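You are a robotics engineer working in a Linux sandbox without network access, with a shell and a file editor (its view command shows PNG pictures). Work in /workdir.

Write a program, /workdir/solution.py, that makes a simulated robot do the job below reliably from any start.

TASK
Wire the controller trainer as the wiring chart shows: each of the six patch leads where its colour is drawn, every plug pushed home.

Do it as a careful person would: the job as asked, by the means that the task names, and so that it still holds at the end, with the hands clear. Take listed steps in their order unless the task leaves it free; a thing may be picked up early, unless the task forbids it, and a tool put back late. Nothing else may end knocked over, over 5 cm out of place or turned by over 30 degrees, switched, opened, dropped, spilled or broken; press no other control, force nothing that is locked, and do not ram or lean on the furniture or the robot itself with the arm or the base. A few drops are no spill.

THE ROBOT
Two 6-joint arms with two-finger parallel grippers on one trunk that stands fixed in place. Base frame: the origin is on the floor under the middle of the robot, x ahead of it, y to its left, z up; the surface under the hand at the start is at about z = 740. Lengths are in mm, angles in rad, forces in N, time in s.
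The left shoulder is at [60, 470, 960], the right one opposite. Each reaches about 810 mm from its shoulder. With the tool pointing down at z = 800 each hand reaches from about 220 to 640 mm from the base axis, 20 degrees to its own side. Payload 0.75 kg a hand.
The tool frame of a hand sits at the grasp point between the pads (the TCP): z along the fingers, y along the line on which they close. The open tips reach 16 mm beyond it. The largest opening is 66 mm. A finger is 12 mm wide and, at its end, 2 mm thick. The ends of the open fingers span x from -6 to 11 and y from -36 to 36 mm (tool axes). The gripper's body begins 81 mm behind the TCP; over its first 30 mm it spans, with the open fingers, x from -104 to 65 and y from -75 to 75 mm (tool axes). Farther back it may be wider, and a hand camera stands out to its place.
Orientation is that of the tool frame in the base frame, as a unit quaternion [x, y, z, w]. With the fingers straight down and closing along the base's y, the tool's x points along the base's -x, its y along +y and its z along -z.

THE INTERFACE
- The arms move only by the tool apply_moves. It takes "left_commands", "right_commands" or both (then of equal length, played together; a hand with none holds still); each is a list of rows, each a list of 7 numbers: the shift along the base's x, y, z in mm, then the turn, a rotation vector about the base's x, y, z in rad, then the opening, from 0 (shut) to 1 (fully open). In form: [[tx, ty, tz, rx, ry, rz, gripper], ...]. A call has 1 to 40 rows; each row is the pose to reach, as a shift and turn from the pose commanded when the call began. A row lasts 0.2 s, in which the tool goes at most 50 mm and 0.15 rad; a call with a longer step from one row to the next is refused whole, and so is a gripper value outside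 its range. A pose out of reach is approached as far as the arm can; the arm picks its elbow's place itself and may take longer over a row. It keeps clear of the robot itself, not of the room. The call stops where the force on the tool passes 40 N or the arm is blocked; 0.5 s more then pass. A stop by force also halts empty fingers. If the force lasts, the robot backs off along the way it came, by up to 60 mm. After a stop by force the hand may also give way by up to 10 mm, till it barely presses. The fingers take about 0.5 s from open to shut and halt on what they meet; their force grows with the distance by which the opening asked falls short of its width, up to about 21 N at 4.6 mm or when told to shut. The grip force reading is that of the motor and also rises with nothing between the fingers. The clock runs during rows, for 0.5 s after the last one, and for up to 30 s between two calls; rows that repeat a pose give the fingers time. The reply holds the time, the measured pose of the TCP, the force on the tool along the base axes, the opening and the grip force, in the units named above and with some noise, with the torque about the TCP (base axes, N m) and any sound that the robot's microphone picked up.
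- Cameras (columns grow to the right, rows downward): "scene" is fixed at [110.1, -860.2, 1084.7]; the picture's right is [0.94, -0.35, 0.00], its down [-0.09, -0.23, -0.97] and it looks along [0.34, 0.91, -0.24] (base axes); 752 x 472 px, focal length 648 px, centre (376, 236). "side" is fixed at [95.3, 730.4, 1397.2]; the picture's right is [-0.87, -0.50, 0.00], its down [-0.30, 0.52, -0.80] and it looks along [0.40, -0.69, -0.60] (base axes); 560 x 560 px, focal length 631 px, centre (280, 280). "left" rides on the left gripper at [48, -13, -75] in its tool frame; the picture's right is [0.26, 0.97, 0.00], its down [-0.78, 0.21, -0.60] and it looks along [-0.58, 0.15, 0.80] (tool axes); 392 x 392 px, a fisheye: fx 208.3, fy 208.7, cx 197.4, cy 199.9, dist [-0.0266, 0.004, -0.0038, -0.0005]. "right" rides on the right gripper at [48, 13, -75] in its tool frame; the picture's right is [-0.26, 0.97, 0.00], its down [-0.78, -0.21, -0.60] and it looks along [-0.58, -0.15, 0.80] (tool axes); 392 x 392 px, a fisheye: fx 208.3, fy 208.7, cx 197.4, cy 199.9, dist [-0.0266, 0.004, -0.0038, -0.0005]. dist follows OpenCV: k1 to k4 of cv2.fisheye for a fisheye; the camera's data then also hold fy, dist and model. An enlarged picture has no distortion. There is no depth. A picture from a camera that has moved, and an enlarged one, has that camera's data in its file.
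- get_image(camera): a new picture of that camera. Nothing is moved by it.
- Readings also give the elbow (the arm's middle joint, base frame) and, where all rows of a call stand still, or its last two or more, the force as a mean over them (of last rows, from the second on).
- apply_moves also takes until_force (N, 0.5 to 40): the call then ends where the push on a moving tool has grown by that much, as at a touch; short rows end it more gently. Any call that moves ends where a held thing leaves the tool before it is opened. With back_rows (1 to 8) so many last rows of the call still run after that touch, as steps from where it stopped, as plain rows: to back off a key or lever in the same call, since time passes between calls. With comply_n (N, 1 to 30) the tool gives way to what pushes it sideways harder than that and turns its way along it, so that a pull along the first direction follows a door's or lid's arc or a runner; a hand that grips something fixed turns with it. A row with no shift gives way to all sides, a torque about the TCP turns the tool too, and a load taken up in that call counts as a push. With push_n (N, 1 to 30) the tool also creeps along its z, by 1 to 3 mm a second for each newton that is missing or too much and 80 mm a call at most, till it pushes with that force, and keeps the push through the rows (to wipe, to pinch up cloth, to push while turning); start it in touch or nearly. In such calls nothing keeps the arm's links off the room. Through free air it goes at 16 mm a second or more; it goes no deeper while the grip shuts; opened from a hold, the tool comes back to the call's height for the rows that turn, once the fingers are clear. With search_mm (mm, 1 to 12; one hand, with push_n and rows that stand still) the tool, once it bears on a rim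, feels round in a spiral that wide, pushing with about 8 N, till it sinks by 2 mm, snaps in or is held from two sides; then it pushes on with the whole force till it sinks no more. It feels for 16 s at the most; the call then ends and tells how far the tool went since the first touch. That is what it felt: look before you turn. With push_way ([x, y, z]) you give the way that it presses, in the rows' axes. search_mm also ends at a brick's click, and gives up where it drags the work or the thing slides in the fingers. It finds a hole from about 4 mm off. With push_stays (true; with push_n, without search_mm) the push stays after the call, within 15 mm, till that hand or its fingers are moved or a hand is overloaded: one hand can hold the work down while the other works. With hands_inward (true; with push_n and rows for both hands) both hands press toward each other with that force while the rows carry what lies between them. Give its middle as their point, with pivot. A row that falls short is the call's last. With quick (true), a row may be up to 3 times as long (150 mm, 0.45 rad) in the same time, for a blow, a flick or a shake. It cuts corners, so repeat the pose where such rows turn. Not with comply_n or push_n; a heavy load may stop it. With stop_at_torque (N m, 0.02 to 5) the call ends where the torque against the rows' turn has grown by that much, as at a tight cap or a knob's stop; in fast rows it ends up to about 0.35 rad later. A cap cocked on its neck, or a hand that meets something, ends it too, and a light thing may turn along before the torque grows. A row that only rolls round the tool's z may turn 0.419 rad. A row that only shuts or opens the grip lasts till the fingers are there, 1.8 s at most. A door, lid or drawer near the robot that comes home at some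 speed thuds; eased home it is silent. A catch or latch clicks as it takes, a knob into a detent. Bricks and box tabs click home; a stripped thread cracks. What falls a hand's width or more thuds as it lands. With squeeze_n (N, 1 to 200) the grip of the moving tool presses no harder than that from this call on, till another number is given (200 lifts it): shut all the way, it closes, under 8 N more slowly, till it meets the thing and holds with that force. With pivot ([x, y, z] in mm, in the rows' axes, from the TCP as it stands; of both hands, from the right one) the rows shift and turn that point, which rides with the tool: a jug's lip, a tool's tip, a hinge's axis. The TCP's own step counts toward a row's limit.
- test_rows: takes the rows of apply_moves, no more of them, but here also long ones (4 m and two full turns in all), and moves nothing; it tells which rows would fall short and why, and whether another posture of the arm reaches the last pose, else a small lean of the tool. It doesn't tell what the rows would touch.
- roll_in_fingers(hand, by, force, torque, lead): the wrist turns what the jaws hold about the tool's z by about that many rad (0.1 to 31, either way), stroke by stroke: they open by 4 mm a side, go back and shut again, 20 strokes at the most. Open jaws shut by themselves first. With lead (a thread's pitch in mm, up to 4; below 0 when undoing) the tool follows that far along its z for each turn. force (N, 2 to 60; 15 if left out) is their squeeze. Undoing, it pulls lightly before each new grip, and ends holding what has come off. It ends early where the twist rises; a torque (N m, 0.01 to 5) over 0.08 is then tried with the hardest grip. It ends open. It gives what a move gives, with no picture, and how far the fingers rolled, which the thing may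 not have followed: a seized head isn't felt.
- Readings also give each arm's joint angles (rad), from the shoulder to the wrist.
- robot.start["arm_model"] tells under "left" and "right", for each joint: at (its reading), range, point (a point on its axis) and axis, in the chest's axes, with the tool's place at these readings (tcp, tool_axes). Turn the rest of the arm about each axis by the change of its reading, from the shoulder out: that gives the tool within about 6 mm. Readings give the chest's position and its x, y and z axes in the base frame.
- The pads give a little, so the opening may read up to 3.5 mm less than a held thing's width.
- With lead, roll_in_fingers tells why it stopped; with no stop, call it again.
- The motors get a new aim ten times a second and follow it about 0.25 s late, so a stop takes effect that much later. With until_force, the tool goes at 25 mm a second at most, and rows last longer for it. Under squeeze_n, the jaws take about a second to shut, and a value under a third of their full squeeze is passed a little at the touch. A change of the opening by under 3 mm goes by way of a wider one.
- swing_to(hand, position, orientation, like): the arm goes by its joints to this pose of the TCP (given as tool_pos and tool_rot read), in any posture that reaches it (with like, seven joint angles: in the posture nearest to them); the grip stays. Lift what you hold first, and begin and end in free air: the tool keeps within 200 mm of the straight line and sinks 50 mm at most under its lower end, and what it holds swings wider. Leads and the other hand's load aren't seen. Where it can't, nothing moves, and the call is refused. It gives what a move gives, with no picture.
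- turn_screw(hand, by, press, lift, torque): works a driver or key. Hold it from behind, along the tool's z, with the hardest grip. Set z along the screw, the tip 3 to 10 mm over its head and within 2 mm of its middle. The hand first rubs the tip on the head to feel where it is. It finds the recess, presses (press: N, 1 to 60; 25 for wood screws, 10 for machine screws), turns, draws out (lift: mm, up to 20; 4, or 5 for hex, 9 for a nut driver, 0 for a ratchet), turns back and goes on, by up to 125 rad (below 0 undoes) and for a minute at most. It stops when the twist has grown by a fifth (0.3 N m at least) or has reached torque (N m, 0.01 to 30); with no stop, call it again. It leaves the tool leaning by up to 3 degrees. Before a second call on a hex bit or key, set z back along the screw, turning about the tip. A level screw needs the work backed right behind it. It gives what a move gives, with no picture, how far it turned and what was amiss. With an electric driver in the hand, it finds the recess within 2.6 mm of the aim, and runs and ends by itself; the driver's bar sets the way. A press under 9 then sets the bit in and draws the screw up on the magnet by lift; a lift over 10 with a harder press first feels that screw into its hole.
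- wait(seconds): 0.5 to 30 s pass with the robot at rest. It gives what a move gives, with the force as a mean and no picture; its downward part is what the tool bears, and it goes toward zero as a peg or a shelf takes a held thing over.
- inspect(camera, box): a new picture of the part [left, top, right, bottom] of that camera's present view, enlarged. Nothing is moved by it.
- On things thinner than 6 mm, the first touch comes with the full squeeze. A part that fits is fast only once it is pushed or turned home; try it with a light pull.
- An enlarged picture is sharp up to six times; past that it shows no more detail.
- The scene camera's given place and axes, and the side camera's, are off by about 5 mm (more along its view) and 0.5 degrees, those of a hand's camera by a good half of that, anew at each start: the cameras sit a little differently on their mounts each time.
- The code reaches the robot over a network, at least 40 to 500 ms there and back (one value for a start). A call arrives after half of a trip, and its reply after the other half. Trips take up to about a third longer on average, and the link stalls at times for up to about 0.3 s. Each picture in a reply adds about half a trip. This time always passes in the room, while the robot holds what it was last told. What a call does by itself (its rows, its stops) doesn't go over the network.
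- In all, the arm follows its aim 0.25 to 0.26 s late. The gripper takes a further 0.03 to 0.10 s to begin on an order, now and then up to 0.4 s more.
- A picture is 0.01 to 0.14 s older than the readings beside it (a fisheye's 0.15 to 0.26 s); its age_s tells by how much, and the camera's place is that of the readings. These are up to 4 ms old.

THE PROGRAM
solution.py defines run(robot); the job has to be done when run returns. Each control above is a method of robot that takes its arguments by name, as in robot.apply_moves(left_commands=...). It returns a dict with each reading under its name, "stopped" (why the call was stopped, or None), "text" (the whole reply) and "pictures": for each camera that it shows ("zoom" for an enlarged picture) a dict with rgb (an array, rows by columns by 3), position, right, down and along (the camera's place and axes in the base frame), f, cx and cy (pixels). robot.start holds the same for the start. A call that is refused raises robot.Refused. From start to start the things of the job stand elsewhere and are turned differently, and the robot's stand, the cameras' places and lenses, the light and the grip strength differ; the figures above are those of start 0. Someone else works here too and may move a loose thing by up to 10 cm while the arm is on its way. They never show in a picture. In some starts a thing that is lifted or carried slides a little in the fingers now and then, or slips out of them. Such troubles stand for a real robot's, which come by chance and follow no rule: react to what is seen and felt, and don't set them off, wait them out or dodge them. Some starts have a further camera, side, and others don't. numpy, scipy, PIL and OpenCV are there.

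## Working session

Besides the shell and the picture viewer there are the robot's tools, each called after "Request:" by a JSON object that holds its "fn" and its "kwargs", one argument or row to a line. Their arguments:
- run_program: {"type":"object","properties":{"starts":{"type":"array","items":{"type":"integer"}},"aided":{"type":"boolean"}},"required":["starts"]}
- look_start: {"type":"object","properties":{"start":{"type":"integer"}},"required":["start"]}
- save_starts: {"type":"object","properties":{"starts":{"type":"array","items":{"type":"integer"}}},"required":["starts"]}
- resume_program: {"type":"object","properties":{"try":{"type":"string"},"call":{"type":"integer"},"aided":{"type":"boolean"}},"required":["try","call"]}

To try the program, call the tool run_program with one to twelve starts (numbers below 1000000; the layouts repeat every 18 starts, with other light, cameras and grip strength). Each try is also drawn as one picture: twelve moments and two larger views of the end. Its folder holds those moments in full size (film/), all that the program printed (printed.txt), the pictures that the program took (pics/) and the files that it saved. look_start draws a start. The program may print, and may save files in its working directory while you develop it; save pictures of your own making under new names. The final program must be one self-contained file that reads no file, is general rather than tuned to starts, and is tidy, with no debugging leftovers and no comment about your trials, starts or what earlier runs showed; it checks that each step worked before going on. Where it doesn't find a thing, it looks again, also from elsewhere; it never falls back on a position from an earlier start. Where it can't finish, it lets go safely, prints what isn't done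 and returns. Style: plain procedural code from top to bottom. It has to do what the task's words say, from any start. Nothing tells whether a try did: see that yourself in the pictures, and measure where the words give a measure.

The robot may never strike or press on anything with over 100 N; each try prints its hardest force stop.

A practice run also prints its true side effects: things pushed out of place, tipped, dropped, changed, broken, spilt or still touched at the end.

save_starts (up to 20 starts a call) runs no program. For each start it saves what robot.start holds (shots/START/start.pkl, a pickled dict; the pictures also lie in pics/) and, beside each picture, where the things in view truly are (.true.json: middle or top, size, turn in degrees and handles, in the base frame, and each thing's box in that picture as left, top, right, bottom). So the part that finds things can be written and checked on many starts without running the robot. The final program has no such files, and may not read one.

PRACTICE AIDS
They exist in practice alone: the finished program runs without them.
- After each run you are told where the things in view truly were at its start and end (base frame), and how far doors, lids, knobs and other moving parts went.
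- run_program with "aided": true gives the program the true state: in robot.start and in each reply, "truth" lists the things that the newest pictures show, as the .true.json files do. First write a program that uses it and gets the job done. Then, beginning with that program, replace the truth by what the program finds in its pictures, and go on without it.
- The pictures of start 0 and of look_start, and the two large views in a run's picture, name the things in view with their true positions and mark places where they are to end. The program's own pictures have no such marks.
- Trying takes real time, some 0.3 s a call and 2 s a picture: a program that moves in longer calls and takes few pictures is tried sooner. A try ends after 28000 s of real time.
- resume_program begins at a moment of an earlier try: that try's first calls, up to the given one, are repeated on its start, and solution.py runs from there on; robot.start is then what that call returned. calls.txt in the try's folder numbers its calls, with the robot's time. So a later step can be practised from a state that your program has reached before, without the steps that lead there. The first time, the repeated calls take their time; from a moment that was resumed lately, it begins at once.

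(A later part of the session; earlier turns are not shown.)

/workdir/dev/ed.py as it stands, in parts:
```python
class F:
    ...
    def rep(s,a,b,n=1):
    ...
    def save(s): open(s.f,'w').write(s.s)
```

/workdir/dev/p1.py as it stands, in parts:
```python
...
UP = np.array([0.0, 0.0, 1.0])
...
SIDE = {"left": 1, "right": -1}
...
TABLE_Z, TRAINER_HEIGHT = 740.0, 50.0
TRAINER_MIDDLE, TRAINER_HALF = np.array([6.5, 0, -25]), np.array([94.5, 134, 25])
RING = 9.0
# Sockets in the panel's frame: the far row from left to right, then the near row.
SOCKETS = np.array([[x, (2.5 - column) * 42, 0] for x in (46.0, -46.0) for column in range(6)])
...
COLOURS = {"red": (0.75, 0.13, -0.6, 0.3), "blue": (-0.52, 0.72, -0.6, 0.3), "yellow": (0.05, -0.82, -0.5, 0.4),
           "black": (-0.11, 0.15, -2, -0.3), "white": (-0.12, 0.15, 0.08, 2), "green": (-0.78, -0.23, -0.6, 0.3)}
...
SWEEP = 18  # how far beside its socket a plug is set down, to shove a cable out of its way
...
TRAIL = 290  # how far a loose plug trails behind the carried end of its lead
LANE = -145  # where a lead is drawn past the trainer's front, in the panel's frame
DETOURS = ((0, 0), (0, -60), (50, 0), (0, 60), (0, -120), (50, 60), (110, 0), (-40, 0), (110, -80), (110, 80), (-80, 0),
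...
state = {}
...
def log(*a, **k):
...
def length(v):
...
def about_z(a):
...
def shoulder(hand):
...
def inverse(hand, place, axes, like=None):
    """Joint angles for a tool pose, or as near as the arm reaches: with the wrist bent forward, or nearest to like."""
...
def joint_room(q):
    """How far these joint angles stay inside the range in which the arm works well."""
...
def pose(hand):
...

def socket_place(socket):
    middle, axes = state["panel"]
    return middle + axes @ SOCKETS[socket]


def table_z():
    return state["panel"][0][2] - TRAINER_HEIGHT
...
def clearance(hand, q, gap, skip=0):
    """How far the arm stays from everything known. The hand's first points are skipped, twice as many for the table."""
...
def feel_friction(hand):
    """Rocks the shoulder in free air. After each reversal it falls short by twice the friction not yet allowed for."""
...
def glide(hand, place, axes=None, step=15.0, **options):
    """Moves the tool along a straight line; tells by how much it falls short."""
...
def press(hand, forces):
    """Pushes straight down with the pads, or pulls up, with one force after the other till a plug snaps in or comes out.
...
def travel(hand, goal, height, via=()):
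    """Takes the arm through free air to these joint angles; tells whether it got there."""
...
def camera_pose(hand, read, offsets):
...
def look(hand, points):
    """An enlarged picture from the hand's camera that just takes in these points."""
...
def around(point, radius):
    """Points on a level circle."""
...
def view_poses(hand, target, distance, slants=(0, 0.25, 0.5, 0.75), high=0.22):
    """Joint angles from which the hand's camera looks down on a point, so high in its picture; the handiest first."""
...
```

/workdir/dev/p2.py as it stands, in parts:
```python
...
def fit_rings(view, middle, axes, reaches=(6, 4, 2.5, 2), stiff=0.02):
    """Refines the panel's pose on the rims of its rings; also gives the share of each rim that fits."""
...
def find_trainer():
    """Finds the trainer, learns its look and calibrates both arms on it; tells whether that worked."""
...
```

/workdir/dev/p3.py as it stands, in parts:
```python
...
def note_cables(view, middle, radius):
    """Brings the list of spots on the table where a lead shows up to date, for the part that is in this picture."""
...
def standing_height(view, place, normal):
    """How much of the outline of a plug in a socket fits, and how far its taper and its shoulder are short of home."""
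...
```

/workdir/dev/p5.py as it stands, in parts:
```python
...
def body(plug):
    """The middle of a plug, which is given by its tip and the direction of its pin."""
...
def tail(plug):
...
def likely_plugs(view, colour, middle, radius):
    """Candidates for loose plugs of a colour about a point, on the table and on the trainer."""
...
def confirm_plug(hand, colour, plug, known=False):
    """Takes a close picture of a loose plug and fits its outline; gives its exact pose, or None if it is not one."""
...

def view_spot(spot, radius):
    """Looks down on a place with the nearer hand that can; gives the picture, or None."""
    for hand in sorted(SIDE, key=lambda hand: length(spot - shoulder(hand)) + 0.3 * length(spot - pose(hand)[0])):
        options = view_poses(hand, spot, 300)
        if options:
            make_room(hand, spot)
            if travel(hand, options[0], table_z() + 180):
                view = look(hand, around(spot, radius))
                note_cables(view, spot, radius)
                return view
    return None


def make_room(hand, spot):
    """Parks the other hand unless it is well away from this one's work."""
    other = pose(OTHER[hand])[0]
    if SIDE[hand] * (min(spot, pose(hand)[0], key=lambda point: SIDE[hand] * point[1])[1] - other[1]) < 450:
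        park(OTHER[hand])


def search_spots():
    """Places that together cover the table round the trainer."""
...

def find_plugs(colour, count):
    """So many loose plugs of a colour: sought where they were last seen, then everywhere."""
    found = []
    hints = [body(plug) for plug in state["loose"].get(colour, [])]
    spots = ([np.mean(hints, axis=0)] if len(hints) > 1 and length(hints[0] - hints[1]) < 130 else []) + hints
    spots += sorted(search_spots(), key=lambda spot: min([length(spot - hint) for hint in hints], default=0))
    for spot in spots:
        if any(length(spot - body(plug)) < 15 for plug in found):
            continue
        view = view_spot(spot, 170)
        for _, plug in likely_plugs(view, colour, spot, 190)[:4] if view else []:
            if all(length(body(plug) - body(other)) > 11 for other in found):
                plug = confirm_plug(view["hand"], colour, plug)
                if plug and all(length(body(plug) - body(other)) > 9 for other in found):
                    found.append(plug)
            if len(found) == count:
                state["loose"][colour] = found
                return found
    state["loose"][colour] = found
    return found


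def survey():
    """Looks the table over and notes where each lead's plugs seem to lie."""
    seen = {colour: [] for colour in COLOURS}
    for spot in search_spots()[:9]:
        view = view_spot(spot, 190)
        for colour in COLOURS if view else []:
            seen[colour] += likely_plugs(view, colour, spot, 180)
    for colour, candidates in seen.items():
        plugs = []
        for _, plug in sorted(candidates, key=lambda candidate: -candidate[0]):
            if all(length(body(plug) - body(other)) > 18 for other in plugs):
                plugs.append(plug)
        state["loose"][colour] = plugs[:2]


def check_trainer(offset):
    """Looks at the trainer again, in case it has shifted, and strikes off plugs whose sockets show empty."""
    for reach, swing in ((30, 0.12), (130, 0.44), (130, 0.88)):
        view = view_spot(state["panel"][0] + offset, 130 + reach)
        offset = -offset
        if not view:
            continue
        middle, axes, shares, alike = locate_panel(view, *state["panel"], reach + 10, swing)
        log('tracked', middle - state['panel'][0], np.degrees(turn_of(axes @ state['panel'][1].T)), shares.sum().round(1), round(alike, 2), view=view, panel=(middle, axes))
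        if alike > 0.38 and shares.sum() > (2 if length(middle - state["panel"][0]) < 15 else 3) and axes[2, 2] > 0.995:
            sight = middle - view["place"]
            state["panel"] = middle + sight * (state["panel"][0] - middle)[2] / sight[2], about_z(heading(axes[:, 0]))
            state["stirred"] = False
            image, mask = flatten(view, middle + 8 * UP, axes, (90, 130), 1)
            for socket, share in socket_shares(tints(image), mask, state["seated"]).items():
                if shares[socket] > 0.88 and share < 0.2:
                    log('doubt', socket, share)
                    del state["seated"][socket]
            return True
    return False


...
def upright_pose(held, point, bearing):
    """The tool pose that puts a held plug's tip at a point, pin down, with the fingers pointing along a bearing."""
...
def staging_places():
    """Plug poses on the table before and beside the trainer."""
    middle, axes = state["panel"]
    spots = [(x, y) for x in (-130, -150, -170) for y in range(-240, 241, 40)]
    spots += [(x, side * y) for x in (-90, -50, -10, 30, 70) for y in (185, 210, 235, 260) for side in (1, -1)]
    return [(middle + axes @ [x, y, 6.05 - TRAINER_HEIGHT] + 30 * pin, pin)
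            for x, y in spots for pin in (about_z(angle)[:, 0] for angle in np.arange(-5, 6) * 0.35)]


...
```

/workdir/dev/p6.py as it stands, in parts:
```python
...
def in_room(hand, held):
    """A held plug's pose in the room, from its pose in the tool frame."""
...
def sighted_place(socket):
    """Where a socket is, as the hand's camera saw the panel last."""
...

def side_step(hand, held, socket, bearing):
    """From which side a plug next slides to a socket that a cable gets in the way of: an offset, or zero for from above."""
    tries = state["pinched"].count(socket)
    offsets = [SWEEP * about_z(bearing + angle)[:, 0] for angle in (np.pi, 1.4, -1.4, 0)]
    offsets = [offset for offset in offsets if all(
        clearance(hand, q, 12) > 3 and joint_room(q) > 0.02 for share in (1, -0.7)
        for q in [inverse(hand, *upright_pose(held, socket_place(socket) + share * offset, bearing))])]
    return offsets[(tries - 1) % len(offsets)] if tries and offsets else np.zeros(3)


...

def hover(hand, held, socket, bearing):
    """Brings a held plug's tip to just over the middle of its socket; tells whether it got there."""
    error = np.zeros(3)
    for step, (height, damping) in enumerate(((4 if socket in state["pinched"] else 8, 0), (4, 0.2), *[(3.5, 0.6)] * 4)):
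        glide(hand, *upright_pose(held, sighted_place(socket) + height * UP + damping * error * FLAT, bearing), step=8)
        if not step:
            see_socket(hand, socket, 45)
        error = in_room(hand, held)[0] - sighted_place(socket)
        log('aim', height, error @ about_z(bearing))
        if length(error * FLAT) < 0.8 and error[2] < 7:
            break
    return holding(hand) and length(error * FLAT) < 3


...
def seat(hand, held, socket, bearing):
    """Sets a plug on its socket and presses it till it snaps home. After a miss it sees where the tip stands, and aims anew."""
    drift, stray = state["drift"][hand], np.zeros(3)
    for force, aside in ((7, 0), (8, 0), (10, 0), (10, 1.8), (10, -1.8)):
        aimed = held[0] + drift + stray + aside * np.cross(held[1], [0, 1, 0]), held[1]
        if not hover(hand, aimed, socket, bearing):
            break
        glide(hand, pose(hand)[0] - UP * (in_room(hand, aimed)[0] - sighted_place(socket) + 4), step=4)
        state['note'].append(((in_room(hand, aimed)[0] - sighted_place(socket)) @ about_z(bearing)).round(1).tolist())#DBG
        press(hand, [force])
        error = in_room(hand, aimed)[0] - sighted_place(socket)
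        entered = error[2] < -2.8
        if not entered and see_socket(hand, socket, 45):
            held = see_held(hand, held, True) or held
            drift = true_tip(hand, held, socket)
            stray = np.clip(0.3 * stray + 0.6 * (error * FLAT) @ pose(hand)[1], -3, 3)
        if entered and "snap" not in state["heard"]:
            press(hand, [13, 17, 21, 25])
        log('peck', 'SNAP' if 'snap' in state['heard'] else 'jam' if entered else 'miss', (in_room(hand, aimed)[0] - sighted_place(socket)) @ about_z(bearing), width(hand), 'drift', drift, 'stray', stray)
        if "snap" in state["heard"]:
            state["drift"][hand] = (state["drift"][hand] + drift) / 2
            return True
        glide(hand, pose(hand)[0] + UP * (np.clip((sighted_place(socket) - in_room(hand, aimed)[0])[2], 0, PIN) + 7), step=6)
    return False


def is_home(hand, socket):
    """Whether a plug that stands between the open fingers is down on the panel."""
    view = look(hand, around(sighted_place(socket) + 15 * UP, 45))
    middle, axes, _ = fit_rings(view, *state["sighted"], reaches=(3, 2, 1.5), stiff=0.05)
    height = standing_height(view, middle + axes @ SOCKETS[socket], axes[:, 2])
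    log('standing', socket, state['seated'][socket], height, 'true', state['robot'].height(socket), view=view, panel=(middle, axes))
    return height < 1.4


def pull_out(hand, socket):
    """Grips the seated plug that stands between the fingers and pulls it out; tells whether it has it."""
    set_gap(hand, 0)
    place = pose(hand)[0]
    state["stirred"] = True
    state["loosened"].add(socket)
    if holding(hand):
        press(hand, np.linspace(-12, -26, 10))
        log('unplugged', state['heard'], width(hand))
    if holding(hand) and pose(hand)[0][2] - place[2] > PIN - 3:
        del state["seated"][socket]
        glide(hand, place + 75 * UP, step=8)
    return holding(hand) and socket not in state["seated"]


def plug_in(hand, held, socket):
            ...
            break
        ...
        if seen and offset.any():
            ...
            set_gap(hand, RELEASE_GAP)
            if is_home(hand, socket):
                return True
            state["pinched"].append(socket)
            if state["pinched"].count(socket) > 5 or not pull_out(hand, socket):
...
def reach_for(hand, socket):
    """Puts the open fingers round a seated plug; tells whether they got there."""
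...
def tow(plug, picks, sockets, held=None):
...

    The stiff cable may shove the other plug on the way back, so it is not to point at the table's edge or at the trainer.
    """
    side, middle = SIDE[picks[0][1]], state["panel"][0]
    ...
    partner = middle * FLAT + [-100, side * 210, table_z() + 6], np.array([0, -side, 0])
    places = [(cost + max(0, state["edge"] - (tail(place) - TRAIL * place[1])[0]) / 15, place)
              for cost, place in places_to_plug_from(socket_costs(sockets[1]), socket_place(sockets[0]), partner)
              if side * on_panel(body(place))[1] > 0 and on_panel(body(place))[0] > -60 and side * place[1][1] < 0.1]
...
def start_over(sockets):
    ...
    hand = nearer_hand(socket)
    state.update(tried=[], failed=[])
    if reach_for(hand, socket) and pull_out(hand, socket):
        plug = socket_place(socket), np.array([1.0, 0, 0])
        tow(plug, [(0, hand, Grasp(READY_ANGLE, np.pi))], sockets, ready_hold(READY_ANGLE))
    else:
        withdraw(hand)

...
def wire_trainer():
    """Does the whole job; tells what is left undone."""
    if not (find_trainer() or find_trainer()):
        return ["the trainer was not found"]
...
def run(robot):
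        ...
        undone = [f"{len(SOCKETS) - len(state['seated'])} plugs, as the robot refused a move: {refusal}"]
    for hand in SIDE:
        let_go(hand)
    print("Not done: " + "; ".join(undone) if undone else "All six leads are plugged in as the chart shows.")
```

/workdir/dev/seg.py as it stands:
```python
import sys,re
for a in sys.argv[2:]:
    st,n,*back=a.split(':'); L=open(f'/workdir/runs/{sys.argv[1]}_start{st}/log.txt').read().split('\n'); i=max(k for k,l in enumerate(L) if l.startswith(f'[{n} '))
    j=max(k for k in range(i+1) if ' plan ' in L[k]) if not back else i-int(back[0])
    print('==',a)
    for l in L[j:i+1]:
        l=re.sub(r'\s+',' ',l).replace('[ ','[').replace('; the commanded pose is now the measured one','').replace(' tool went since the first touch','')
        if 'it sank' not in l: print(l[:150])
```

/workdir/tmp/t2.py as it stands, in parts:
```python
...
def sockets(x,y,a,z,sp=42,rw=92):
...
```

```bash
cd /workdir/dev; cat ed.py wrapper.py dbg.py undefined.py v13.py; cat resume.txt
```

```text
class F:
    def __init__(s,f): s.f=f; s.s=open(f).read()
    def rep(s,a,b,n=1):
        assert s.s.count(a)==n,(s.s.count(a),a); s.s=s.s.replace(a,b)
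    def between(s,a,b,new):
        i=s.s.index(a); j=s.s.index(b,i+1) if b else len(s.s); s.s=s.s[:i]+new+s.s[j:]
    def save(s): open(s.f,'w').write(s.s)
import sys, pickle, os, time, glob, traceback; sys.path.insert(0,'/workdir/dev')
import p6
from rec import Rec, restore
def run(robot):
    robot=Rec(robot)
    try: p6.run(robot); robot.shot('end')
    except Exception: p6.log(traceback.format_exc()); print(traceback.format_exc()[-300:])
    finally: print(len(p6.state['seated']),round(robot.t),round(time.process_time())); robot.save()
# usage: dbg.py run_start k1 k2 ... | run_start shots [camera]
import sys,glob,pickle
from p3 import *
run=glob.glob(f'/workdir/runs/{sys.argv[1]}*')[0]; ims=[]
if sys.argv[2]=='shots':
    fs=sorted(glob.glob(run+'/dbg/shot*'+(sys.argv[3] if len(sys.argv)>3 else '')+'*'))
    if len(sys.argv)>4: fs=fs[int(sys.argv[4]):int(sys.argv[5])]
    for f in fs:
        im=cv2.resize(cv2.imread(f),(520,364),interpolation=cv2.INTER_AREA); cv2.putText(im,f.split('shot_')[1][:-4],(3,14),0,.5,(0,255,255),1); ims.append(im)
    n=3
else:
    ks=[k for a in sys.argv[2:] for k in (range(int(a.split('-')[0]),int(a.split('-')[-1])+1))]
    for k in ks:
        view,plug,panel=pickle.load(open(f'{run}/dbg/{k:03d}.pkl','rb')); im=view['rgb'][...,::-1].copy(); P=[]
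        if plug is not None: P=plug_outline(*plug,view['place'],57)[0]
        if panel is not None: P=np.vstack([panel[0]+around(s,9)@panel[1].T for s in SOCKETS])
        if len(P):
            for p in project(view,P): cv2.circle(im,tuple(np.clip(p,-999,999).astype(int)),1,(255,0,255),-1)
        cv2.putText(im,str(k),(3,14),0,.5,(0,255,255),1); ims.append(im)
    n=4
while len(ims)%n and len(ims)>n: ims.append(ims[0]*0)
cv2.imwrite('/workdir/tmp/a.png',np.vstack([np.hstack(ims[i:i+n]) for i in range(0,len(ims),n)]))
import sys,dis,builtins,types,importlib
mod=importlib.import_module(sys.argv[1])
def walk(code):
    for i in dis.get_instructions(code):
        if i.opname in('LOAD_GLOBAL',): yield code.co_name,i.argval
    for c in code.co_consts:
        if isinstance(c,types.CodeType): yield from walk(c)
used=set()
for n,f in list(vars(mod).items()):
    f=getattr(f,'__wrapped__',f)
    if isinstance(f,types.FunctionType) and ('workdir' in f.__code__.co_filename):
        for fn,name in walk(f.__code__):
            used.add(name)
            if name not in f.__globals__ and not hasattr(builtins,name): print('undefined',n,name)
print('unused:',[n for n in vars(mod) if n not in used and not n.startswith('__')])
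import p6,p5,p1,sys,glob
from p6 import *
from v3 import truth
from fake import Fake
import pickle,time
np.set_printoptions(precision=0,suppress=True,linewidth=170)
W={'red': [0, 6], 'blue': [1, 9], 'yellow': [2, 8], 'black': [3, 7], 'white': [4, 11], 'green': [5, 10]}
out=[]
def find(c,n):
    view_spot(body(state['loose'][c][0]),170); return state['loose'][c]
p6.find_plugs=find; p5.look=lambda h,p:None; p5.note_cables=lambda *a:None
p6.confirm_plug=lambda h,c,p,k=False:p
p6.see_held=lambda h,held,k:held; p6.see_socket=lambda *a:True; p6.check_trainer=lambda o:True
p6.width=lambda h: state['gap'][h] or 11
def press(h,f): p1.press(h,[1]); state['heard']='snap' if f[0]>0 else 'pop'
p6.press=press
import random
p6.is_home=lambda h,s: s not in (3,1,6,10) or state['pinched'].count(s)>1
def pull(h,s): set_gap(h,0); del state['seated'][s]; glide(h,pose(h)[0]+75*UP); return True
p6.pull_out=pull; p6.see_tipping=lambda h,held:held; p6.look=lambda *a:None
def logger(*a,**k):
    n=[x for x in state['note'] if isinstance(x,str)]; state['note'].clear(); out.extend(x.replace('joint path ','JP') for x in n)
    if a[0]=='move': out.append(f'M{a[1][0]}{a[2][0]:.0f}>{on_panel(a[3])[:2].round().astype(int).tolist()}@{a[4]:.0f}v{len(a[5])}'.replace(' ','') if a[1] else 'M-')
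    if a[0]=='bearing': out.append(f'={a[2]}{a[1][0]}({a[3]}@{a[4]:.0f})'+(f'o{np.degrees(wrap(heading(a[5])-np.radians(a[4]))):.0f}' if a[5].any() else ''))
    if a[0] in('tow','trouble','lost','regrasp None','unplug'): out.append(a[0])
class R(Fake):
    Refused=KeyError
    def read(s): return dict(Fake.read(s),left_ft_force=[0,0,0],right_ft_force=[0,0,0])
    def apply_moves(s,until_force=None,**kw):
        for k,rows in kw.items():
            r=np.vstack([np.zeros(7),rows]); assert length(np.diff(r[:,:3],axis=0)).max()<50 and max(length(turn_of(turn(b[3:6])@turn(a[3:6]).T)) for a,b in zip(r,r[1:]))<.15
        return Fake.apply_moves(s,**kw)
    def __getattr__(s,n): return lambda *a,**k:None
for s in map(int,sys.argv[1:]):
    views,st=pickle.load(open(f'/workdir/runs/012_start{s}/views.pkl','rb')); rb=R(pickle.load(open(f'/workdir/shots/{s}/start.pkl','rb'))); begin(rb); state.update({k:st[k] for k in('panel','offsets','pattern')}); state.update(logger=logger,reading=rb.read(),edge=max(st['panel'][0][0]-200,185))
    m,a=locate_chart(views[5]); state['chart']=(m+a@CHART_MIDDLE,a,CHART_HALF); state['loose']={}
    for v in views:
        if v['axes'][2,2]<-.6:
            d=rays(v,np.array([196.,196])); note_cables(v,v['place']+d*(744-v['place'][2])/d[2],190)
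    for t in truth(s):
        pin=about_z(np.radians(t['yaw']+90))[:,0]; state['loose'].setdefault(t['name'].split()[0],[]).append((np.array(t['centre'])+28.5*pin,pin))
    state['loose']['white']=[(p[0]+[20,-100,0],p[1]) for p in state['loose']['red']]
    t=time.time(); print('start',s,st['panel'][0],round(np.degrees(heading(st['panel'][1][:,0]))),len(state['cables']))
    for c in ('yellow','black','blue','white','red','green'):
        out.clear(); wire(c,W[c]); state['cables']=state['cables'][state['cables'][:,2]!=list(COLOURS).index(c)]
        print('  ',c,' '.join(out),'' if all(x in state['seated'] for x in W[c]) else 'FAIL')
    out.clear(); del state['seated'][10]; state['picks']={}; start_over(W['green']); print('   undo',' '.join(out))
    print('  ',round(time.time()-t),'s cpu',round(rb.rows*.2),'s rows')
013_start4:57 013_start2:59 013_start0:61
```

```bash
cd /workdir/dev; cat > e27.py <<'EOF'
from ed import F
f=F('p5.py')
f.rep('''def socket_place(socket):
    middle, axes = state["panel"]
    return middle + axes @ SOCKETS[socket]


''','')
f.between('def view_spot(','def make_room(','''def view_spot(spot, radius, earlier=()):
    """Looks down on a place with the nearer hand that can; gives the picture, or None.

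    The hand turns the other way than for earlier pictures nearby, so that its fingers hide another part.
    """
    rights = np.reshape([view["axes"][:, 0] for view in earlier if length(view["spot"] - spot) < 100], (-1, 3))
    for hand in sorted(SIDE, key=lambda hand: length(spot - shoulder(hand)) + 0.3 * length(spot - pose(hand)[0])):
        options = next(filter(None, (view_poses(hand, spot, distance, high=0.33) for distance in (300, 360, 420))), None)
        if options:
            make_room(hand, spot)
            goal = min(options, key=lambda q: np.maximum(rights @ camera_pose(hand, q, np.zeros(9))[1][:, 0], -0.3).sum().round(1))
            if travel(hand, goal, table_z() + 180):
                view = dict(look(hand, around(spot, radius)), spot=spot)
                note_cables(view, spot, radius)
                return view
    return None


''')
f.between('def find_plugs(','def check_trainer(','''def find_plugs(colour, count):
    """So many loose plugs of a colour: sought where they were last seen, then everywhere, each place from two sides."""
    found, views = [], []
    hints = [body(plug) for plug in state["loose"].get(colour, [])]
    between = [np.mean(hints, axis=0)] if len(hints) > 1 and length(hints[0] - hints[1]) < 130 else []
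    elsewhere = sorted(search_spots(), key=lambda spot: min([length(spot - hint) for hint in hints], default=0))
    for spot in between + 2 * hints + 2 * elsewhere:
        ends = [*map(body, found), *(socket_place(socket) for socket, other in state["seated"].items() if other == colour)]
        if len(found) == count or not all(15 < length(spot - end) < 500 for end in ends):
            continue
        view = view_spot(spot, 170, views)
        views += [view] if view else []
        for _, plug in likely_plugs(view, colour, spot, 190)[:4] if view else []:
            if len(found) < count and all(length(body(plug) - body(other)) > 11 for other in found):
                plug = confirm_plug(view["hand"], colour, plug)
                if plug and all(length(body(plug) - body(other)) > 9 for other in found):
                    found.append(plug)
    state["loose"][colour] = found
    return found


def survey():
    """Looks the table over and notes where each lead's plugs seem to lie."""
    seen = {colour: [] for colour in COLOURS}
    for spot in search_spots()[:9]:
        view = view_spot(spot, 190)
        for colour in COLOURS if view else []:
            seen[colour] += likely_plugs(view, colour, spot, 180)
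    for colour, candidates in seen.items():
        plugs = []
        for _, plug in sorted(candidates, key=lambda candidate: -candidate[0]):
            in_field = abs(body(plug)[1]) < FIELD + 70 and body(plug)[0] > state["edge"] - 60
            if in_field and all(18 < length(body(plug) - body(other)) < 450 for other in plugs):
                plugs.append(plug)
        state["loose"][colour] = plugs[:2]


''')
f.rep('''    spots += [(x, side * y) for x in (-90, -50, -10, 30, 70) for y in (185, 210, 235, 260) for side in (1, -1)]
    return [(middle + axes @ [x, y, 6.05 - TRAINER_HEIGHT] + 30 * pin, pin)
            for x, y in spots for pin in (about_z(angle)[:, 0] for angle in np.arange(-5, 6) * 0.35)]
''','''    spots += [(x, side * y) for x in range(-90, 191, 40) for y in (185, 210, 235, 260) for side in (1, -1)]
    return [(spot + 30 * pin, pin) for x, y in spots for spot in [middle + axes @ [x, y, 6.05 - TRAINER_HEIGHT]]
            if abs(spot[1]) < FIELD for pin in (about_z(angle)[:, 0] for angle in np.arange(-5, 6) * 0.35)]
''')
f.save()
f=F('p1.py')
f.rep('''RING = 9.0
''','''FIELD = 430  # how far to each side the table is free for work
RING = 9.0
''')
f.save()
f=F('p6.py')
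f.between('def side_step(','def hover(','''def has_room(hand, held, point, bearing):
    """Whether the hand can hold a plug upright with its tip at a point."""
    q = inverse(hand, *upright_pose(held, point, bearing))
    return clearance(hand, q, 12) > 3 and joint_room(q) > 0.02


def side_step(hand, held, socket, bearing):
    """From which side a plug next slides to a socket that a cable gets in the way of: an offset, or zero for from above."""
    tries = state["pinched"].count(socket)
    offsets = [SWEEP * about_z(bearing + angle)[:, 0] for angle in (np.pi, 1.4, -1.4, 0)]
    offsets = [offset for offset in offsets
               if all(has_room(hand, held, socket_place(socket) + share * offset, bearing) for share in (1, -0.7))]
    return offsets[(tries - 1) % len(offsets)] if tries and offsets else np.zeros(3)


def sweep(hand, held, socket, bearing, offset):
    """Lowers a held plug beside its socket and moves it well past the hole just over the panel, to shove cables away."""
    past = next((share for share in (-1.5, -1.1) if has_room(hand, held, socket_place(socket) + share * offset, bearing)), -0.7)
    for share, height in ((1, 7), (1, 2), (0, 1.5), (past, 1.5), (-0.3, 3)):
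        glide(hand, *upright_pose(held, sighted_place(socket) + share * offset + height * UP, bearing), step=5)
        log('sweep', (in_room(hand, held)[0] - sighted_place(socket)) @ about_z(bearing), state["reading"][hand + "_ft_force"], view=look(hand, around(sighted_place(socket), 45)))


''')
f.save()
EOF
python e27.py; python seg.py 023 37:110:30 2>&1 | cut -c1-220 | head -60
```

```text
Traceback (most recent call last):
  File "/workdir/dev/seg.py", line 3, in <module>
    st,n,*back=a.split(':'); L=open(f'/workdir/runs/{sys.argv[1]}_start{st}/log.txt').read().split('\n'); i=max(k for k,l in enumerate(L) if l.startswith(f'[{n} '))
                                                                                                            ~~~^^^^^^^^^^^^^^^^^^^^^^^^^^^^^^^^^^^^^^^^^^^^^^^^^^^^^
ValueError: max() iterable argument is empty
```

```bash
cd /workdir/dev; cat > e28.py <<'EOF'
from ed import F
f=F('p6.py')
f.rep('''        glide(hand, pose(hand)[0] - UP * (in_room(hand, aimed)[0] - sighted_place(socket) + 4), step=4)
''','''        for least in (0, 2.2):
            above = (in_room(hand, aimed)[0] - sighted_place(socket))[2]
            if above > least:
                glide(hand, pose(hand)[0] - UP * (above + 4), step=4)
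''')
f.rep('''        if "snap" in state["heard"]:
            state["drift"]''','''        if "snap" in state["heard"]:
            press(hand, [15])
            state["drift"]''')
f.between('def is_home(','def pull_out(','''def is_home(hand, socket):
    """Whether a plug that stands between the open fingers is down on the panel; None if the picture leaves it open."""
    view = look(hand, around(sighted_place(socket) + 15 * UP, 45))
    middle, axes, rims = fit_rings(view, *state["sighted"], reaches=(3, 2, 1.5), stiff=0.05)
    share, height = standing_height(view, middle + axes @ SOCKETS[socket], axes[:, 2])
    log('standing', socket, state['seated'][socket], height, round(share, 2), rims[socket].round(2), 'true', state['robot'].height(socket), view=view, panel=(middle, axes))
    if rims[socket] >= 0.88:
        return False
    return None if share < 0.5 or rims[socket] < 0.15 else bool(height < 1.4)


''')
f.rep('''            if is_home(hand, socket):
                return True
            state["pinched"]''','''            home = is_home(hand, socket)
            if home is None:
                state["loosened"].add(socket)
            if home is not False:
                return True
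            state["pinched"]''')
f.rep('''        if is_home(hand, socket):
            state["loosened"].discard''','''        if is_home(hand, socket) is not False:
            state["loosened"].discard''')
f.rep('''    places = [(cost + max(0, state["edge"] - (tail(place) - TRAIL * place[1])[0]) / 15, place)
''','''    places = [(cost + max(0, state["edge"] + TRAIL + 50 - tail(place)[0]) / 12, place)
''')
f.rep('''    state.update(tried=[], failed=[])
    if reach_for(hand, socket) and pull_out(hand, socket):
''','''    state.update(tried=[], failed=[])
    state["restarted"].append(state["colour"])
    if state["restarted"].count(state["colour"]) % 2 == 0:
        sockets.reverse()
    if reach_for(hand, socket) and pull_out(hand, socket):
''')
f.rep('''    if not (find_trainer() or find_trainer()):''','''    for hand in SIDE:
        feel_friction(hand)
    if not (find_trainer() or find_trainer()):''')
f.save()
EOF
python e28.py; python undefined.py p6; grep -n "edge" p*.py | grep -v _old | grep state | cut -c1-200; python t10.py 023 | cut -c1-200 | head -70
```

```text
unused: ['functools', 'NamedTuple', 'run']
p2.py:195:    state["edge"] = max(state["panel"][0][0] - 200, 185)  # the table reaches at least this far toward the robot
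p5.py:128:            in_field = abs(body(plug)[1]) < FIELD + 70 and body(plug)[0] > state["edge"] - 60
p5.py:373:        inland = min(place[0][0], tail(place)[0]) - state["edge"]
p6.py:367:    places = [(cost + max(0, state["edge"] + TRAIL + 50 - tail(place)[0]) / 12, place)
== 36 [478.  15. 789.] 5.0
    red 598 [([ -32., -266.]), ([   5., -293.])] -> [([-172.,  -13.,  746.]), ([   1., -282.,  746.])] head 80.0
TOW red 621 [([-172.,  -13.]), ([   1., -282.])] -> [([ 45., 238., 747.]), ([-89., 227., 750.])] head 0.0
TOW red 1005 [([48., 81.]), ([-60., 101.])] -> [([-14., 277., 747.]), ([ 29., 259., 746.])] head 0.0
    green 1150 [([ 37., 310.]), ([ 56., 191.])] -> [([-142., -172.,  746.]), ([-68., 177., 746.])] head -60.0
TOW green 1184 [([-142., -172.]), ([-68., 177.])] -> [([-392., -338.,    8.]), ([-353., -380.,    6.])] head 60.0
== 37 [414.  19. 790.] 0.0
== 39 [459.  29. 790.] -3.0
    red 693 [([  99., -267.]), ([ 134., -295.])] -> [([-164.,  -28.,  746.]), ([  32., -260.,  746.])] head 60.0
TOW red 717 [([-164.,  -28.]), ([  32., -260.])] -> [([  0., 263., 747.]), ([-143.,  288.,  746.])] head -60.0
    green 1056 [([ 52., 297.]), ([ 84., 258.])] -> [([-75., 161., 746.]), ([-131., -186.,  746.])] head -60.0
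TOW green 1090 [([-75., 161.]), ([-131., -186.])] -> [([ -85., -285.,  746.]), ([  64., -206.,  746.])] head 60.0
== 41 [ 473. -134.  791.] -11.0
    red 562 [([  16., -250.]), ([  42., -292.])] -> [([-123.,  268.,  746.]), ([-137.,  -52.,  746.])] head 40.0
TOW red 592 [([-123.,  268.]), ([-137.,  -52.])] -> [([113., 244., 746.]), ([-144.,  260.,  746.])] head -20.0
    green 720 [([-17., 275.]), ([ 39., 259.])] -> [([-147.,  149.,  747.]), ([ -6., 250., 746.])] head -80.0
TOW green 741 [([-147.,  149.]), ([ -6., 250.])] -> [([  -9., -185.,  746.]), ([ -31., -380.,  746.])] head 100.0
== 42 [402.  27. 789.] 5.0
    red 535 [([ 125., -275.]), ([ 144., -320.])] -> [([-139.,  -91.,  746.]), ([  49., -292.,  746.])] head 40.0
TOW red 558 [([-139.,  -91.]), ([  49., -292.])] -> [([-29., 207., 746.]), ([-105.,  218.,  746.])] head -60.0
    green 695 [([130., 293.]), ([127., 244.])] -> [([-39., 255., 746.]), ([-147.,  -15.,  746.])] head -40.0
TOW green 718 [([-39., 255.]), ([-147.,  -15.])] -> [([ -88., -306.,  746.]), ([  10., -207.,  746.])] head 60.0
== 43 [471.  68. 790.] 7.0
    red 697 [([ -95., -250.]), ([ -90., -298.])] -> [([-169.,  -56.,  746.]), ([ -89., -298.,  746.])] head 80.0
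TOW red 720 [([-169.,  -56.]), ([ -89., -298.])] -> [([ 37., 216., 746.]), ([-161.,  242.,  746.])] head -60.0
    green 890 [([ 75., 276.]), ([ 74., 226.])] -> [([-157., -174.,  746.]), ([-73., 184., 746.])] head -80.0
TOW green 924 [([-157., -174.]), ([-73., 184.])] -> [([  95., -224.,  750.]), ([-166., -283.,  746.])] head 20.0
== 44 [470. -56. 791.] 1.0
    red 770 [([  -7., -211.]), ([  24., -227.])] -> [([-163.,  -18.,  746.]), ([  -8., -188.,  757.])] head 40.0
TOW red 796 [([-163.,  -18.]), ([  -8., -188.])] -> [([ 53., 188., 746.]), ([-115.,  313.,  746.])] head -80.0
TOW red 850 [([ 53., 188.]), ([-115.,  313.])] -> [([ 63., 457., 746.]), ([ 26., 176., 747.])] head -100.0
    green 1074 [([ 79., 298.]), ([109., 270.])] -> [([-55., 166., 746.]), ([-150., -130.,  746.])] head -60.0
TOW green 1101 [([-55., 166.]), ([-150., -130.])] -> [([-298., -384.,  736.]), ([  67., -263.,  746.])] head 60.0
TOW green 1170 [([-298., -384.]), ([  67., -263.])] -> [([-310., -415.,  665.]), ([ -20., -272.,  746.])] head 60.0
== 47 [501. -94. 790.] -1.0
    red 679 [([  95., -258.]), ([ 140., -279.])] -> [([-149.,  198.,  746.]), ([ -88., -155.,  746.])] head 80.0
TOW red 717 [([-149.,  198.]), ([ -88., -155.])] -> [([ -4., 254., 747.]), ([-144.,  301.,  746.])] head -60.0
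    green 861 [([ 85., 341.]), ([ 79., 292.])] -> [([-164.,  167.,  746.]), ([ 54., 287., 746.])] head -100.0
TOW green 884 [([-164.,  167.]), ([ 54., 287.])] -> [([  23., -240.,  746.]), ([ -28., -436.,  746.])] head 100.0
TOW green 935 [([  23., -240.]), ([ -28., -436.])] -> [([  67., -218.,  746.]), ([ -42., -420.,  746.])] head 80.0
== 49 [491.  27. 790.] 7.0
    red 797 [([ -51., -260.]), ([ -31., -305.])] -> [([-147.,  139.,  746.]), ([ -99., -150.,  746.])] head 60.0
TOW red 828 [([-147.,  139.]), ([ -99., -150.])] -> [([ 40., 259., 749.]), ([-129.,  284.,  746.])] head -60.0
    green 929 [([124., 281.]), ([153., 242.])] -> [([-97., 138., 746.]), ([-137., -177.,  746.])] head -40.0
TOW green 962 [([-97., 138.]), ([-137., -177.])] -> [([ -90., -285.,  746.]), ([  95., -255.,  746.])] head 0.0
== 50 [438. -92. 790.] 1.0
    red 653 [([-227.,  -55.]), ([  57., -197.])] -> [([-218.,  -60.,  746.]), ([-150.,  163.,  746.])] head 80.0
TOW red 676 [([-218.,  -60.]), ([-150.,  163.])] -> [([-97., 275., 746.]), ([ 81., 222., 746.])] head -20.0
    green 884 [([ 88., 333.]), ([132., 310.])] -> [([ 61., 336., 746.]), ([-158.,  202.,  746.])] head -80.0
TOW green 911 [([ 61., 336.]), ([-158.,  202.])] -> [([-119., -274.,  746.]), ([  75., -252.,  746.])] head 40.0
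== 51 [412.  20. 789.] -8.0
    red 675 [([  51., -268.]), ([  75., -311.])] -> [([-147.,   26.,  746.]), ([ -71., -174.,  746.])] head 20.0
TOW red 702 [([-147.,   26.]), ([ -71., -174.])] -> [([102., 252., 746.]), ([-62., 212., 749.])] head 0.0
    green 823 [([-52., 277.]), ([ -4., 257.])] -> [([-123.,  108.,  746.]), ([-165., -101.,  746.])] head -20.0
TOW green 850 [([-123.,  108.]), ([-165., -101.])] -> [([-108., -251.,  746.]), ([  -1., -255.,  746.])] head 60.0
== 52 [406.  31. 790.] -1.0
```

```bash
cd /workdir/dev; cat > e29.py <<'EOF'
from ed import F
f=F('p6.py')
f.rep('''max(0, state["edge"] + TRAIL + 50 - tail(place)[0]) / 12''','''max(0, FAR_OUT - tail(place)[0]) / 12''')
f.rep('''    The stiff cable may shove the other plug on the way back, so it is not to point at the table's edge or at the trainer.
''','''    The stiff cable may shove the other plug on the way back, so it is laid far from the table's edge.
''')
f.save()
f=F('p1.py')
f.rep('''LANE = -145''','''FAR_OUT = 565  # how far ahead a plug must lie for the other end of its lead to stay on the table
LANE = -145''')
f.save()
EOF
python e29.py; ls /workdir/runs | grep 012; cat fake.py; (timeout 550 python v13.py 0 1 4 > /workdir/tmp/v13a.txt 2>&1 &  timeout 550 python v13.py 5 7 9 > /workdir/tmp/v13b.txt 2>&1; wait); cat /workdir/tmp/v13a.txt /workdir/tmp/v13b.txt | cut -c1-330
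```

```text
012_start0
012_start1
012_start11
012_start12
012_start14
012_start15
012_start2
012_start4
012_start5
012_start7
012_start8
012_start9
# kinematic stand-in for checking the planner without the simulator
import sys,pickle,time
from p2 import *
np.set_printoptions(precision=2,suppress=True,linewidth=170)
class Fake:
    def __init__(s,start):
        s.start=start; s.q={h:np.delete(start[h+'_joint angles'],2) for h in SIDE}; s.rows=0
    def read(s):
        r=dict(stopped=None,text='',time_s=s.rows*.2)
        for h in SIDE:
            p,a=forward(h,s.q[h]); r.update({h+'_tool_pos':p,h+'_tool_rot':Rotation.from_matrix(a).as_quat(),h+'_joint angles':np.insert(s.q[h],2,0),h+'_gripper_width':66})
        return r
    def apply_moves(s,**kw):
        for h in SIDE:
            if h+'_commands' in kw:
                p,a=forward(h,s.q[h])
                for row in kw[h+'_commands']: s.q[h]=inverse(h,p+row[:3],turn(row[3:6])@a,s.q[h]); s.rows+=1
        return s.read()
if __name__=='__main__':
  for st in (0,13,5,4):
    r=Fake(pickle.load(open(f'/workdir/shots/{st}/start.pkl','rb'))); begin(r); m=pickle.load(open('/workdir/tmp/trainers.pkl','rb'))[st][0]; m[2]=790; state['panel']=(m,np.eye(3))
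    for h in SIDE:
        t=time.time(); park(OTHER[h]); visited=[]
        for distance, slants in ((300, (0, 0.25)), (250, (0.5,)), (260, (0, 0.25, 0.5)), (230, (0.75,)), (280, (0.25, 0.5)), (240, (0.5, 0.75))):
            options = view_poses(h, m, distance, slants)
            if not options: print('none'); continue
            visited.append(max(options, key=lambda q: min([np.abs(q - v).sum() for v in visited], default=0)))
            n=r.rows; print(st,h,len(options),visited[-1],travel(h,visited[-1],900),r.rows-n,state.pop('note',''),round(time.time()-t,2))
        print([len(view_poses(h,m+[x,SIDE[h]*y,-44],300)) for x,y in ((-130,0),(-70,250),(70,250),(70,430),(-70,430))],len(view_poses(h,m+[200,0,60],330,(0.9,1.05))))
start 0 [479.  16. 790.] 5 10775
Traceback (most recent call last):
  File "/workdir/dev/v13.py", line 45, in <module>
    out.clear(); wire(c,W[c]); state['cables']=state['cables'][state['cables'][:,2]!=list(COLOURS).index(c)]
                 ~~~~^^^^^^^^
  File "/workdir/dev/p6.py", line 505, in wire
    advance(colour, sockets)
    ~~~~~~~^^^^^^^^^^^^^^^^^
  File "/workdir/dev/p6.py", line 449, in advance
    plugs = find_plugs(colour, len(empty))
  File "/workdir/dev/v13.py", line 10, in find
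    view_spot(body(state['loose'][c][0]),170); return state['loose'][c]
    ~~~~~~~~~^^^^^^^^^^^^^^^^^^^^^^^^^^^^^^^^
  File "/workdir/dev/p5.py", line 77, in view_spot
    view = dict(look(hand, around(spot, radius)), spot=spot)
TypeError: 'NoneType' object is not iterable
start 5 [ 472. -133.  791.] -11 11429
Traceback (most recent call last):
  File "/workdir/dev/v13.py", line 45, in <module>
    out.clear(); wire(c,W[c]); state['cables']=state['cables'][state['cables'][:,2]!=list(COLOURS).index(c)]
                 ~~~~^^^^^^^^
  File "/workdir/dev/p6.py", line 505, in wire
    advance(colour, sockets)
    ~~~~~~~^^^^^^^^^^^^^^^^^
  File "/workdir/dev/p6.py", line 449, in advance
    plugs = find_plugs(colour, len(empty))
  File "/workdir/dev/v13.py", line 10, in find
    view_spot(body(state['loose'][c][0]),170); return state['loose'][c]
    ~~~~~~~~~^^^^^^^^^^^^^^^^^^^^^^^^^^^^^^^^
  File "/workdir/dev/p5.py", line 77, in view_spot
    view = dict(look(hand, around(spot, radius)), spot=spot)
TypeError: 'NoneType' object is not iterable
```

```bash
cd /workdir/dev; sed -i 's/p5.look=lambda h,p:None/p5.look=lambda h,p:{}/' v13.py; (timeout 550 python v13.py 0 1 4 > /workdir/tmp/v13a.txt 2>&1 &  timeout 550 python v13.py 5 7 9 > /workdir/tmp/v13b.txt 2>&1; wait); cat /workdir/tmp/v13a.txt /workdir/tmp/v13b.txt | cut -c1-330
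```

```text
start 0 [479.  16. 790.] 5 10775
   yellow =2l(0.3@-73) =8l(0.2@-105) 
   black =3r(0.5@73) =3r(0.5@73)o-180 =3r(0.5@73)o81 Mr90>[-150,-120]@-80v0 =7l(0.2@-110) 
   blue Ml65>[150,260]@20v0 =1l(0.2@-83) =1l(0.2@-83)o-180 =1l(0.2@-83)o81 =9l(0.9@9) 
   white Mr90>[-90,-185]@0v0 =4r(0.3@73) =11r(0.2@110) 
   red Mr115>[-170,-80]@100v1 tow Ml90>[150,260]@0v3 =0l(0.2@-92) =6l(0.2@-105) =6l(0.2@-105)o180 =6l(0.2@-105)o80 
   green Ml65>[-150,-80]@-40v2 tow Mr90>[70,-235]@80v2 =5r(0.4@83) =10r(0.8@5) =10r(0.8@5)o180 =10r(0.8@5)o80 
   undo unplug tow Mr51>[30,-260]@0v1
   20 s cpu 856 s rows
start 1 [413.  18. 787.] 1 8314
   yellow =2l(0.2@-96) =8l(0.2@14) 
   black =3r(0.3@83) =3r(0.3@83)o180 =3r(0.3@83)o80 =7r(1.7@-5) 
   blue Ml90>[150,260]@20v0 =1l(0.2@-105) =1l(0.2@-105)o180 =1l(0.2@-105)o80 =9l(0.4@5) 
   white Mr90>[110,-260]@0v0 =4r(0.2@96) =11r(0.2@133) 
   red Mr90>[-150,0]@40v1 tow Ml90>[190,260]@0v2 =0l(0.2@-110) =6l(0.3@-105) =6l(0.3@-105)o180 =6l(0.3@-105)o80 
   green Ml90>[-150,-80]@-60v2 tow Mr90>[110,-260]@0v2 =5r(0.2@105) =10r(1.0@0) =10r(1.0@0)o-180 =10r(1.0@0)o80 
   undo unplug tow Mr51>[110,-260]@0v1
   19 s cpu 837 s rows
start 4 [392.  76. 791.] 4 8478
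   yellow =2l(0.2@28) =8l(0.2@37) 
   black =3r(0.4@83) =3r(0.4@83)o180 =3r(0.4@83)o80 Mr115>[-10,-210]@0v0 =7r(2.4@14) 
   blue =1l(0.2@-124) =1l(0.2@-124)o-180 =1l(0.2@-124)o80 =9l(0.2@23) 
   white Mr90>[30,-260]@0v0 =4r(0.2@92) =11r(0.2@128) 
   red Mr90>[-130,-200]@100v0 tow Ml115>[190,235]@-100v3 =0l(0.2@-128) =6l(0.3@-105) =6l(0.3@-105)o180 =6l(0.3@-105)o80 
   green Ml90>[-150,-80]@-20v2 tow Mr90>[70,-260]@0v2 =5r(0.2@101) =10r(0.9@5) =10r(0.9@5)o180 =10r(0.9@5)o80 
   undo unplug tow Mr51>[70,-260]@0v1
   18 s cpu 859 s rows
start 5 [ 472. -133.  791.] -11 11429
   yellow =2r(0.2@92) Ml65>[70,235]@-20v0 =8l(0.7@-32) 
   black =3r(0.2@96) =3r(0.2@96)o-180 =3r(0.2@96)o80 =7r(0.3@-14) 
   blue Ml65>[-130,160]@20v0 =1l(1.6@-69) =1l(1.6@-69)o-180 =1l(1.6@-69)o80 =9r(0.3@96) 
   white Mr90>[-50,-210]@0v0 =4r(0.2@105) =11r(0.2@124) 
   red Mr115>[-170,40]@100v1 tow Ml90>[-50,235]@-20v2 =0l(0.8@-69) =6l(0.2@-87) =6l(0.2@-87)o180 =6l(0.2@-87)o80 
   green Ml90>[-170,120]@-80v1 tow Mr90>[190,-235]@0v3 =5r(0.2@110) =10r(1.0@-9) =10r(1.0@-9)o180 =10r(1.0@-9)o80 
   undo unplug tow Mr51>[110,-185]@0v1
   19 s cpu 889 s rows
start 7 [470.  67. 790.] 7 10443
   yellow =2l(0.2@9) =8l(0.2@23) 
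   black =3r(0.7@69) =3r(0.7@69)o180 =3r(0.7@69)o80 =7r(2.3@18) 
   blue Ml90>[-10,235]@0v0 =1l(0.2@-96) =1l(0.2@-96)o180 =1l(0.2@-96)o80 =9l(0.5@14) 
   white Mr90>[-10,-260]@-20v0 =4r(0.5@73) =11r(0.2@105) 
   red Mr90>[-170,-40]@80v1 tow Ml90>[150,235]@0v2 =0l(0.2@-101) =6l(0.3@-96) =6l(0.3@-96)o180 =6l(0.3@-96)o80 
   green Ml90>[-170,-80]@-60v2 tow Mr65>[110,-260]@0v2 =5r(0.7@73) =10r(1.1@9) =10r(1.1@9)o-180 =10r(1.1@9)o80 
   undo unplug tow Mr51>[110,-260]@0v1
   17 s cpu 864 s rows
start 9 [372.  -5. 788.] -6 6636
   yellow =2l(0.3@-101) =8l(0.2@14) 
   black =3r(0.3@105) =3r(0.3@105)o-180 =3r(0.3@105)o81 Mr50>[30,-210]@20v0 =7r(1.6@-9) 
   blue Ml90>[150,260]@0v0 =1l(0.2@-110) =1l(0.2@-110)o180 =1l(0.2@-110)o80 =9l(0.3@0) 
   white Mr90>[150,-235]@0v0 =4r(0.3@115) =11r(0.2@119) 
   red Mr90>[-130,40]@20v1 tow Ml90>[150,260]@0v2 =0l(0.2@-115) Ml90>[110,260]@-80v0 =6l(0.2@-115) =6l(0.2@-115)o-180 =6l(0.2@-115)o81 
   green Ml115>[-150,40]@-40v1 tow Mr90>[190,-260]@0v2 =5r(0.2@115) =10r(1.5@-5) =10r(1.5@-5)o-180 =10r(1.5@-5)o81 
   undo unplug tow Mr51>[190,-260]@0v1
   23 s cpu 889 s rows
```

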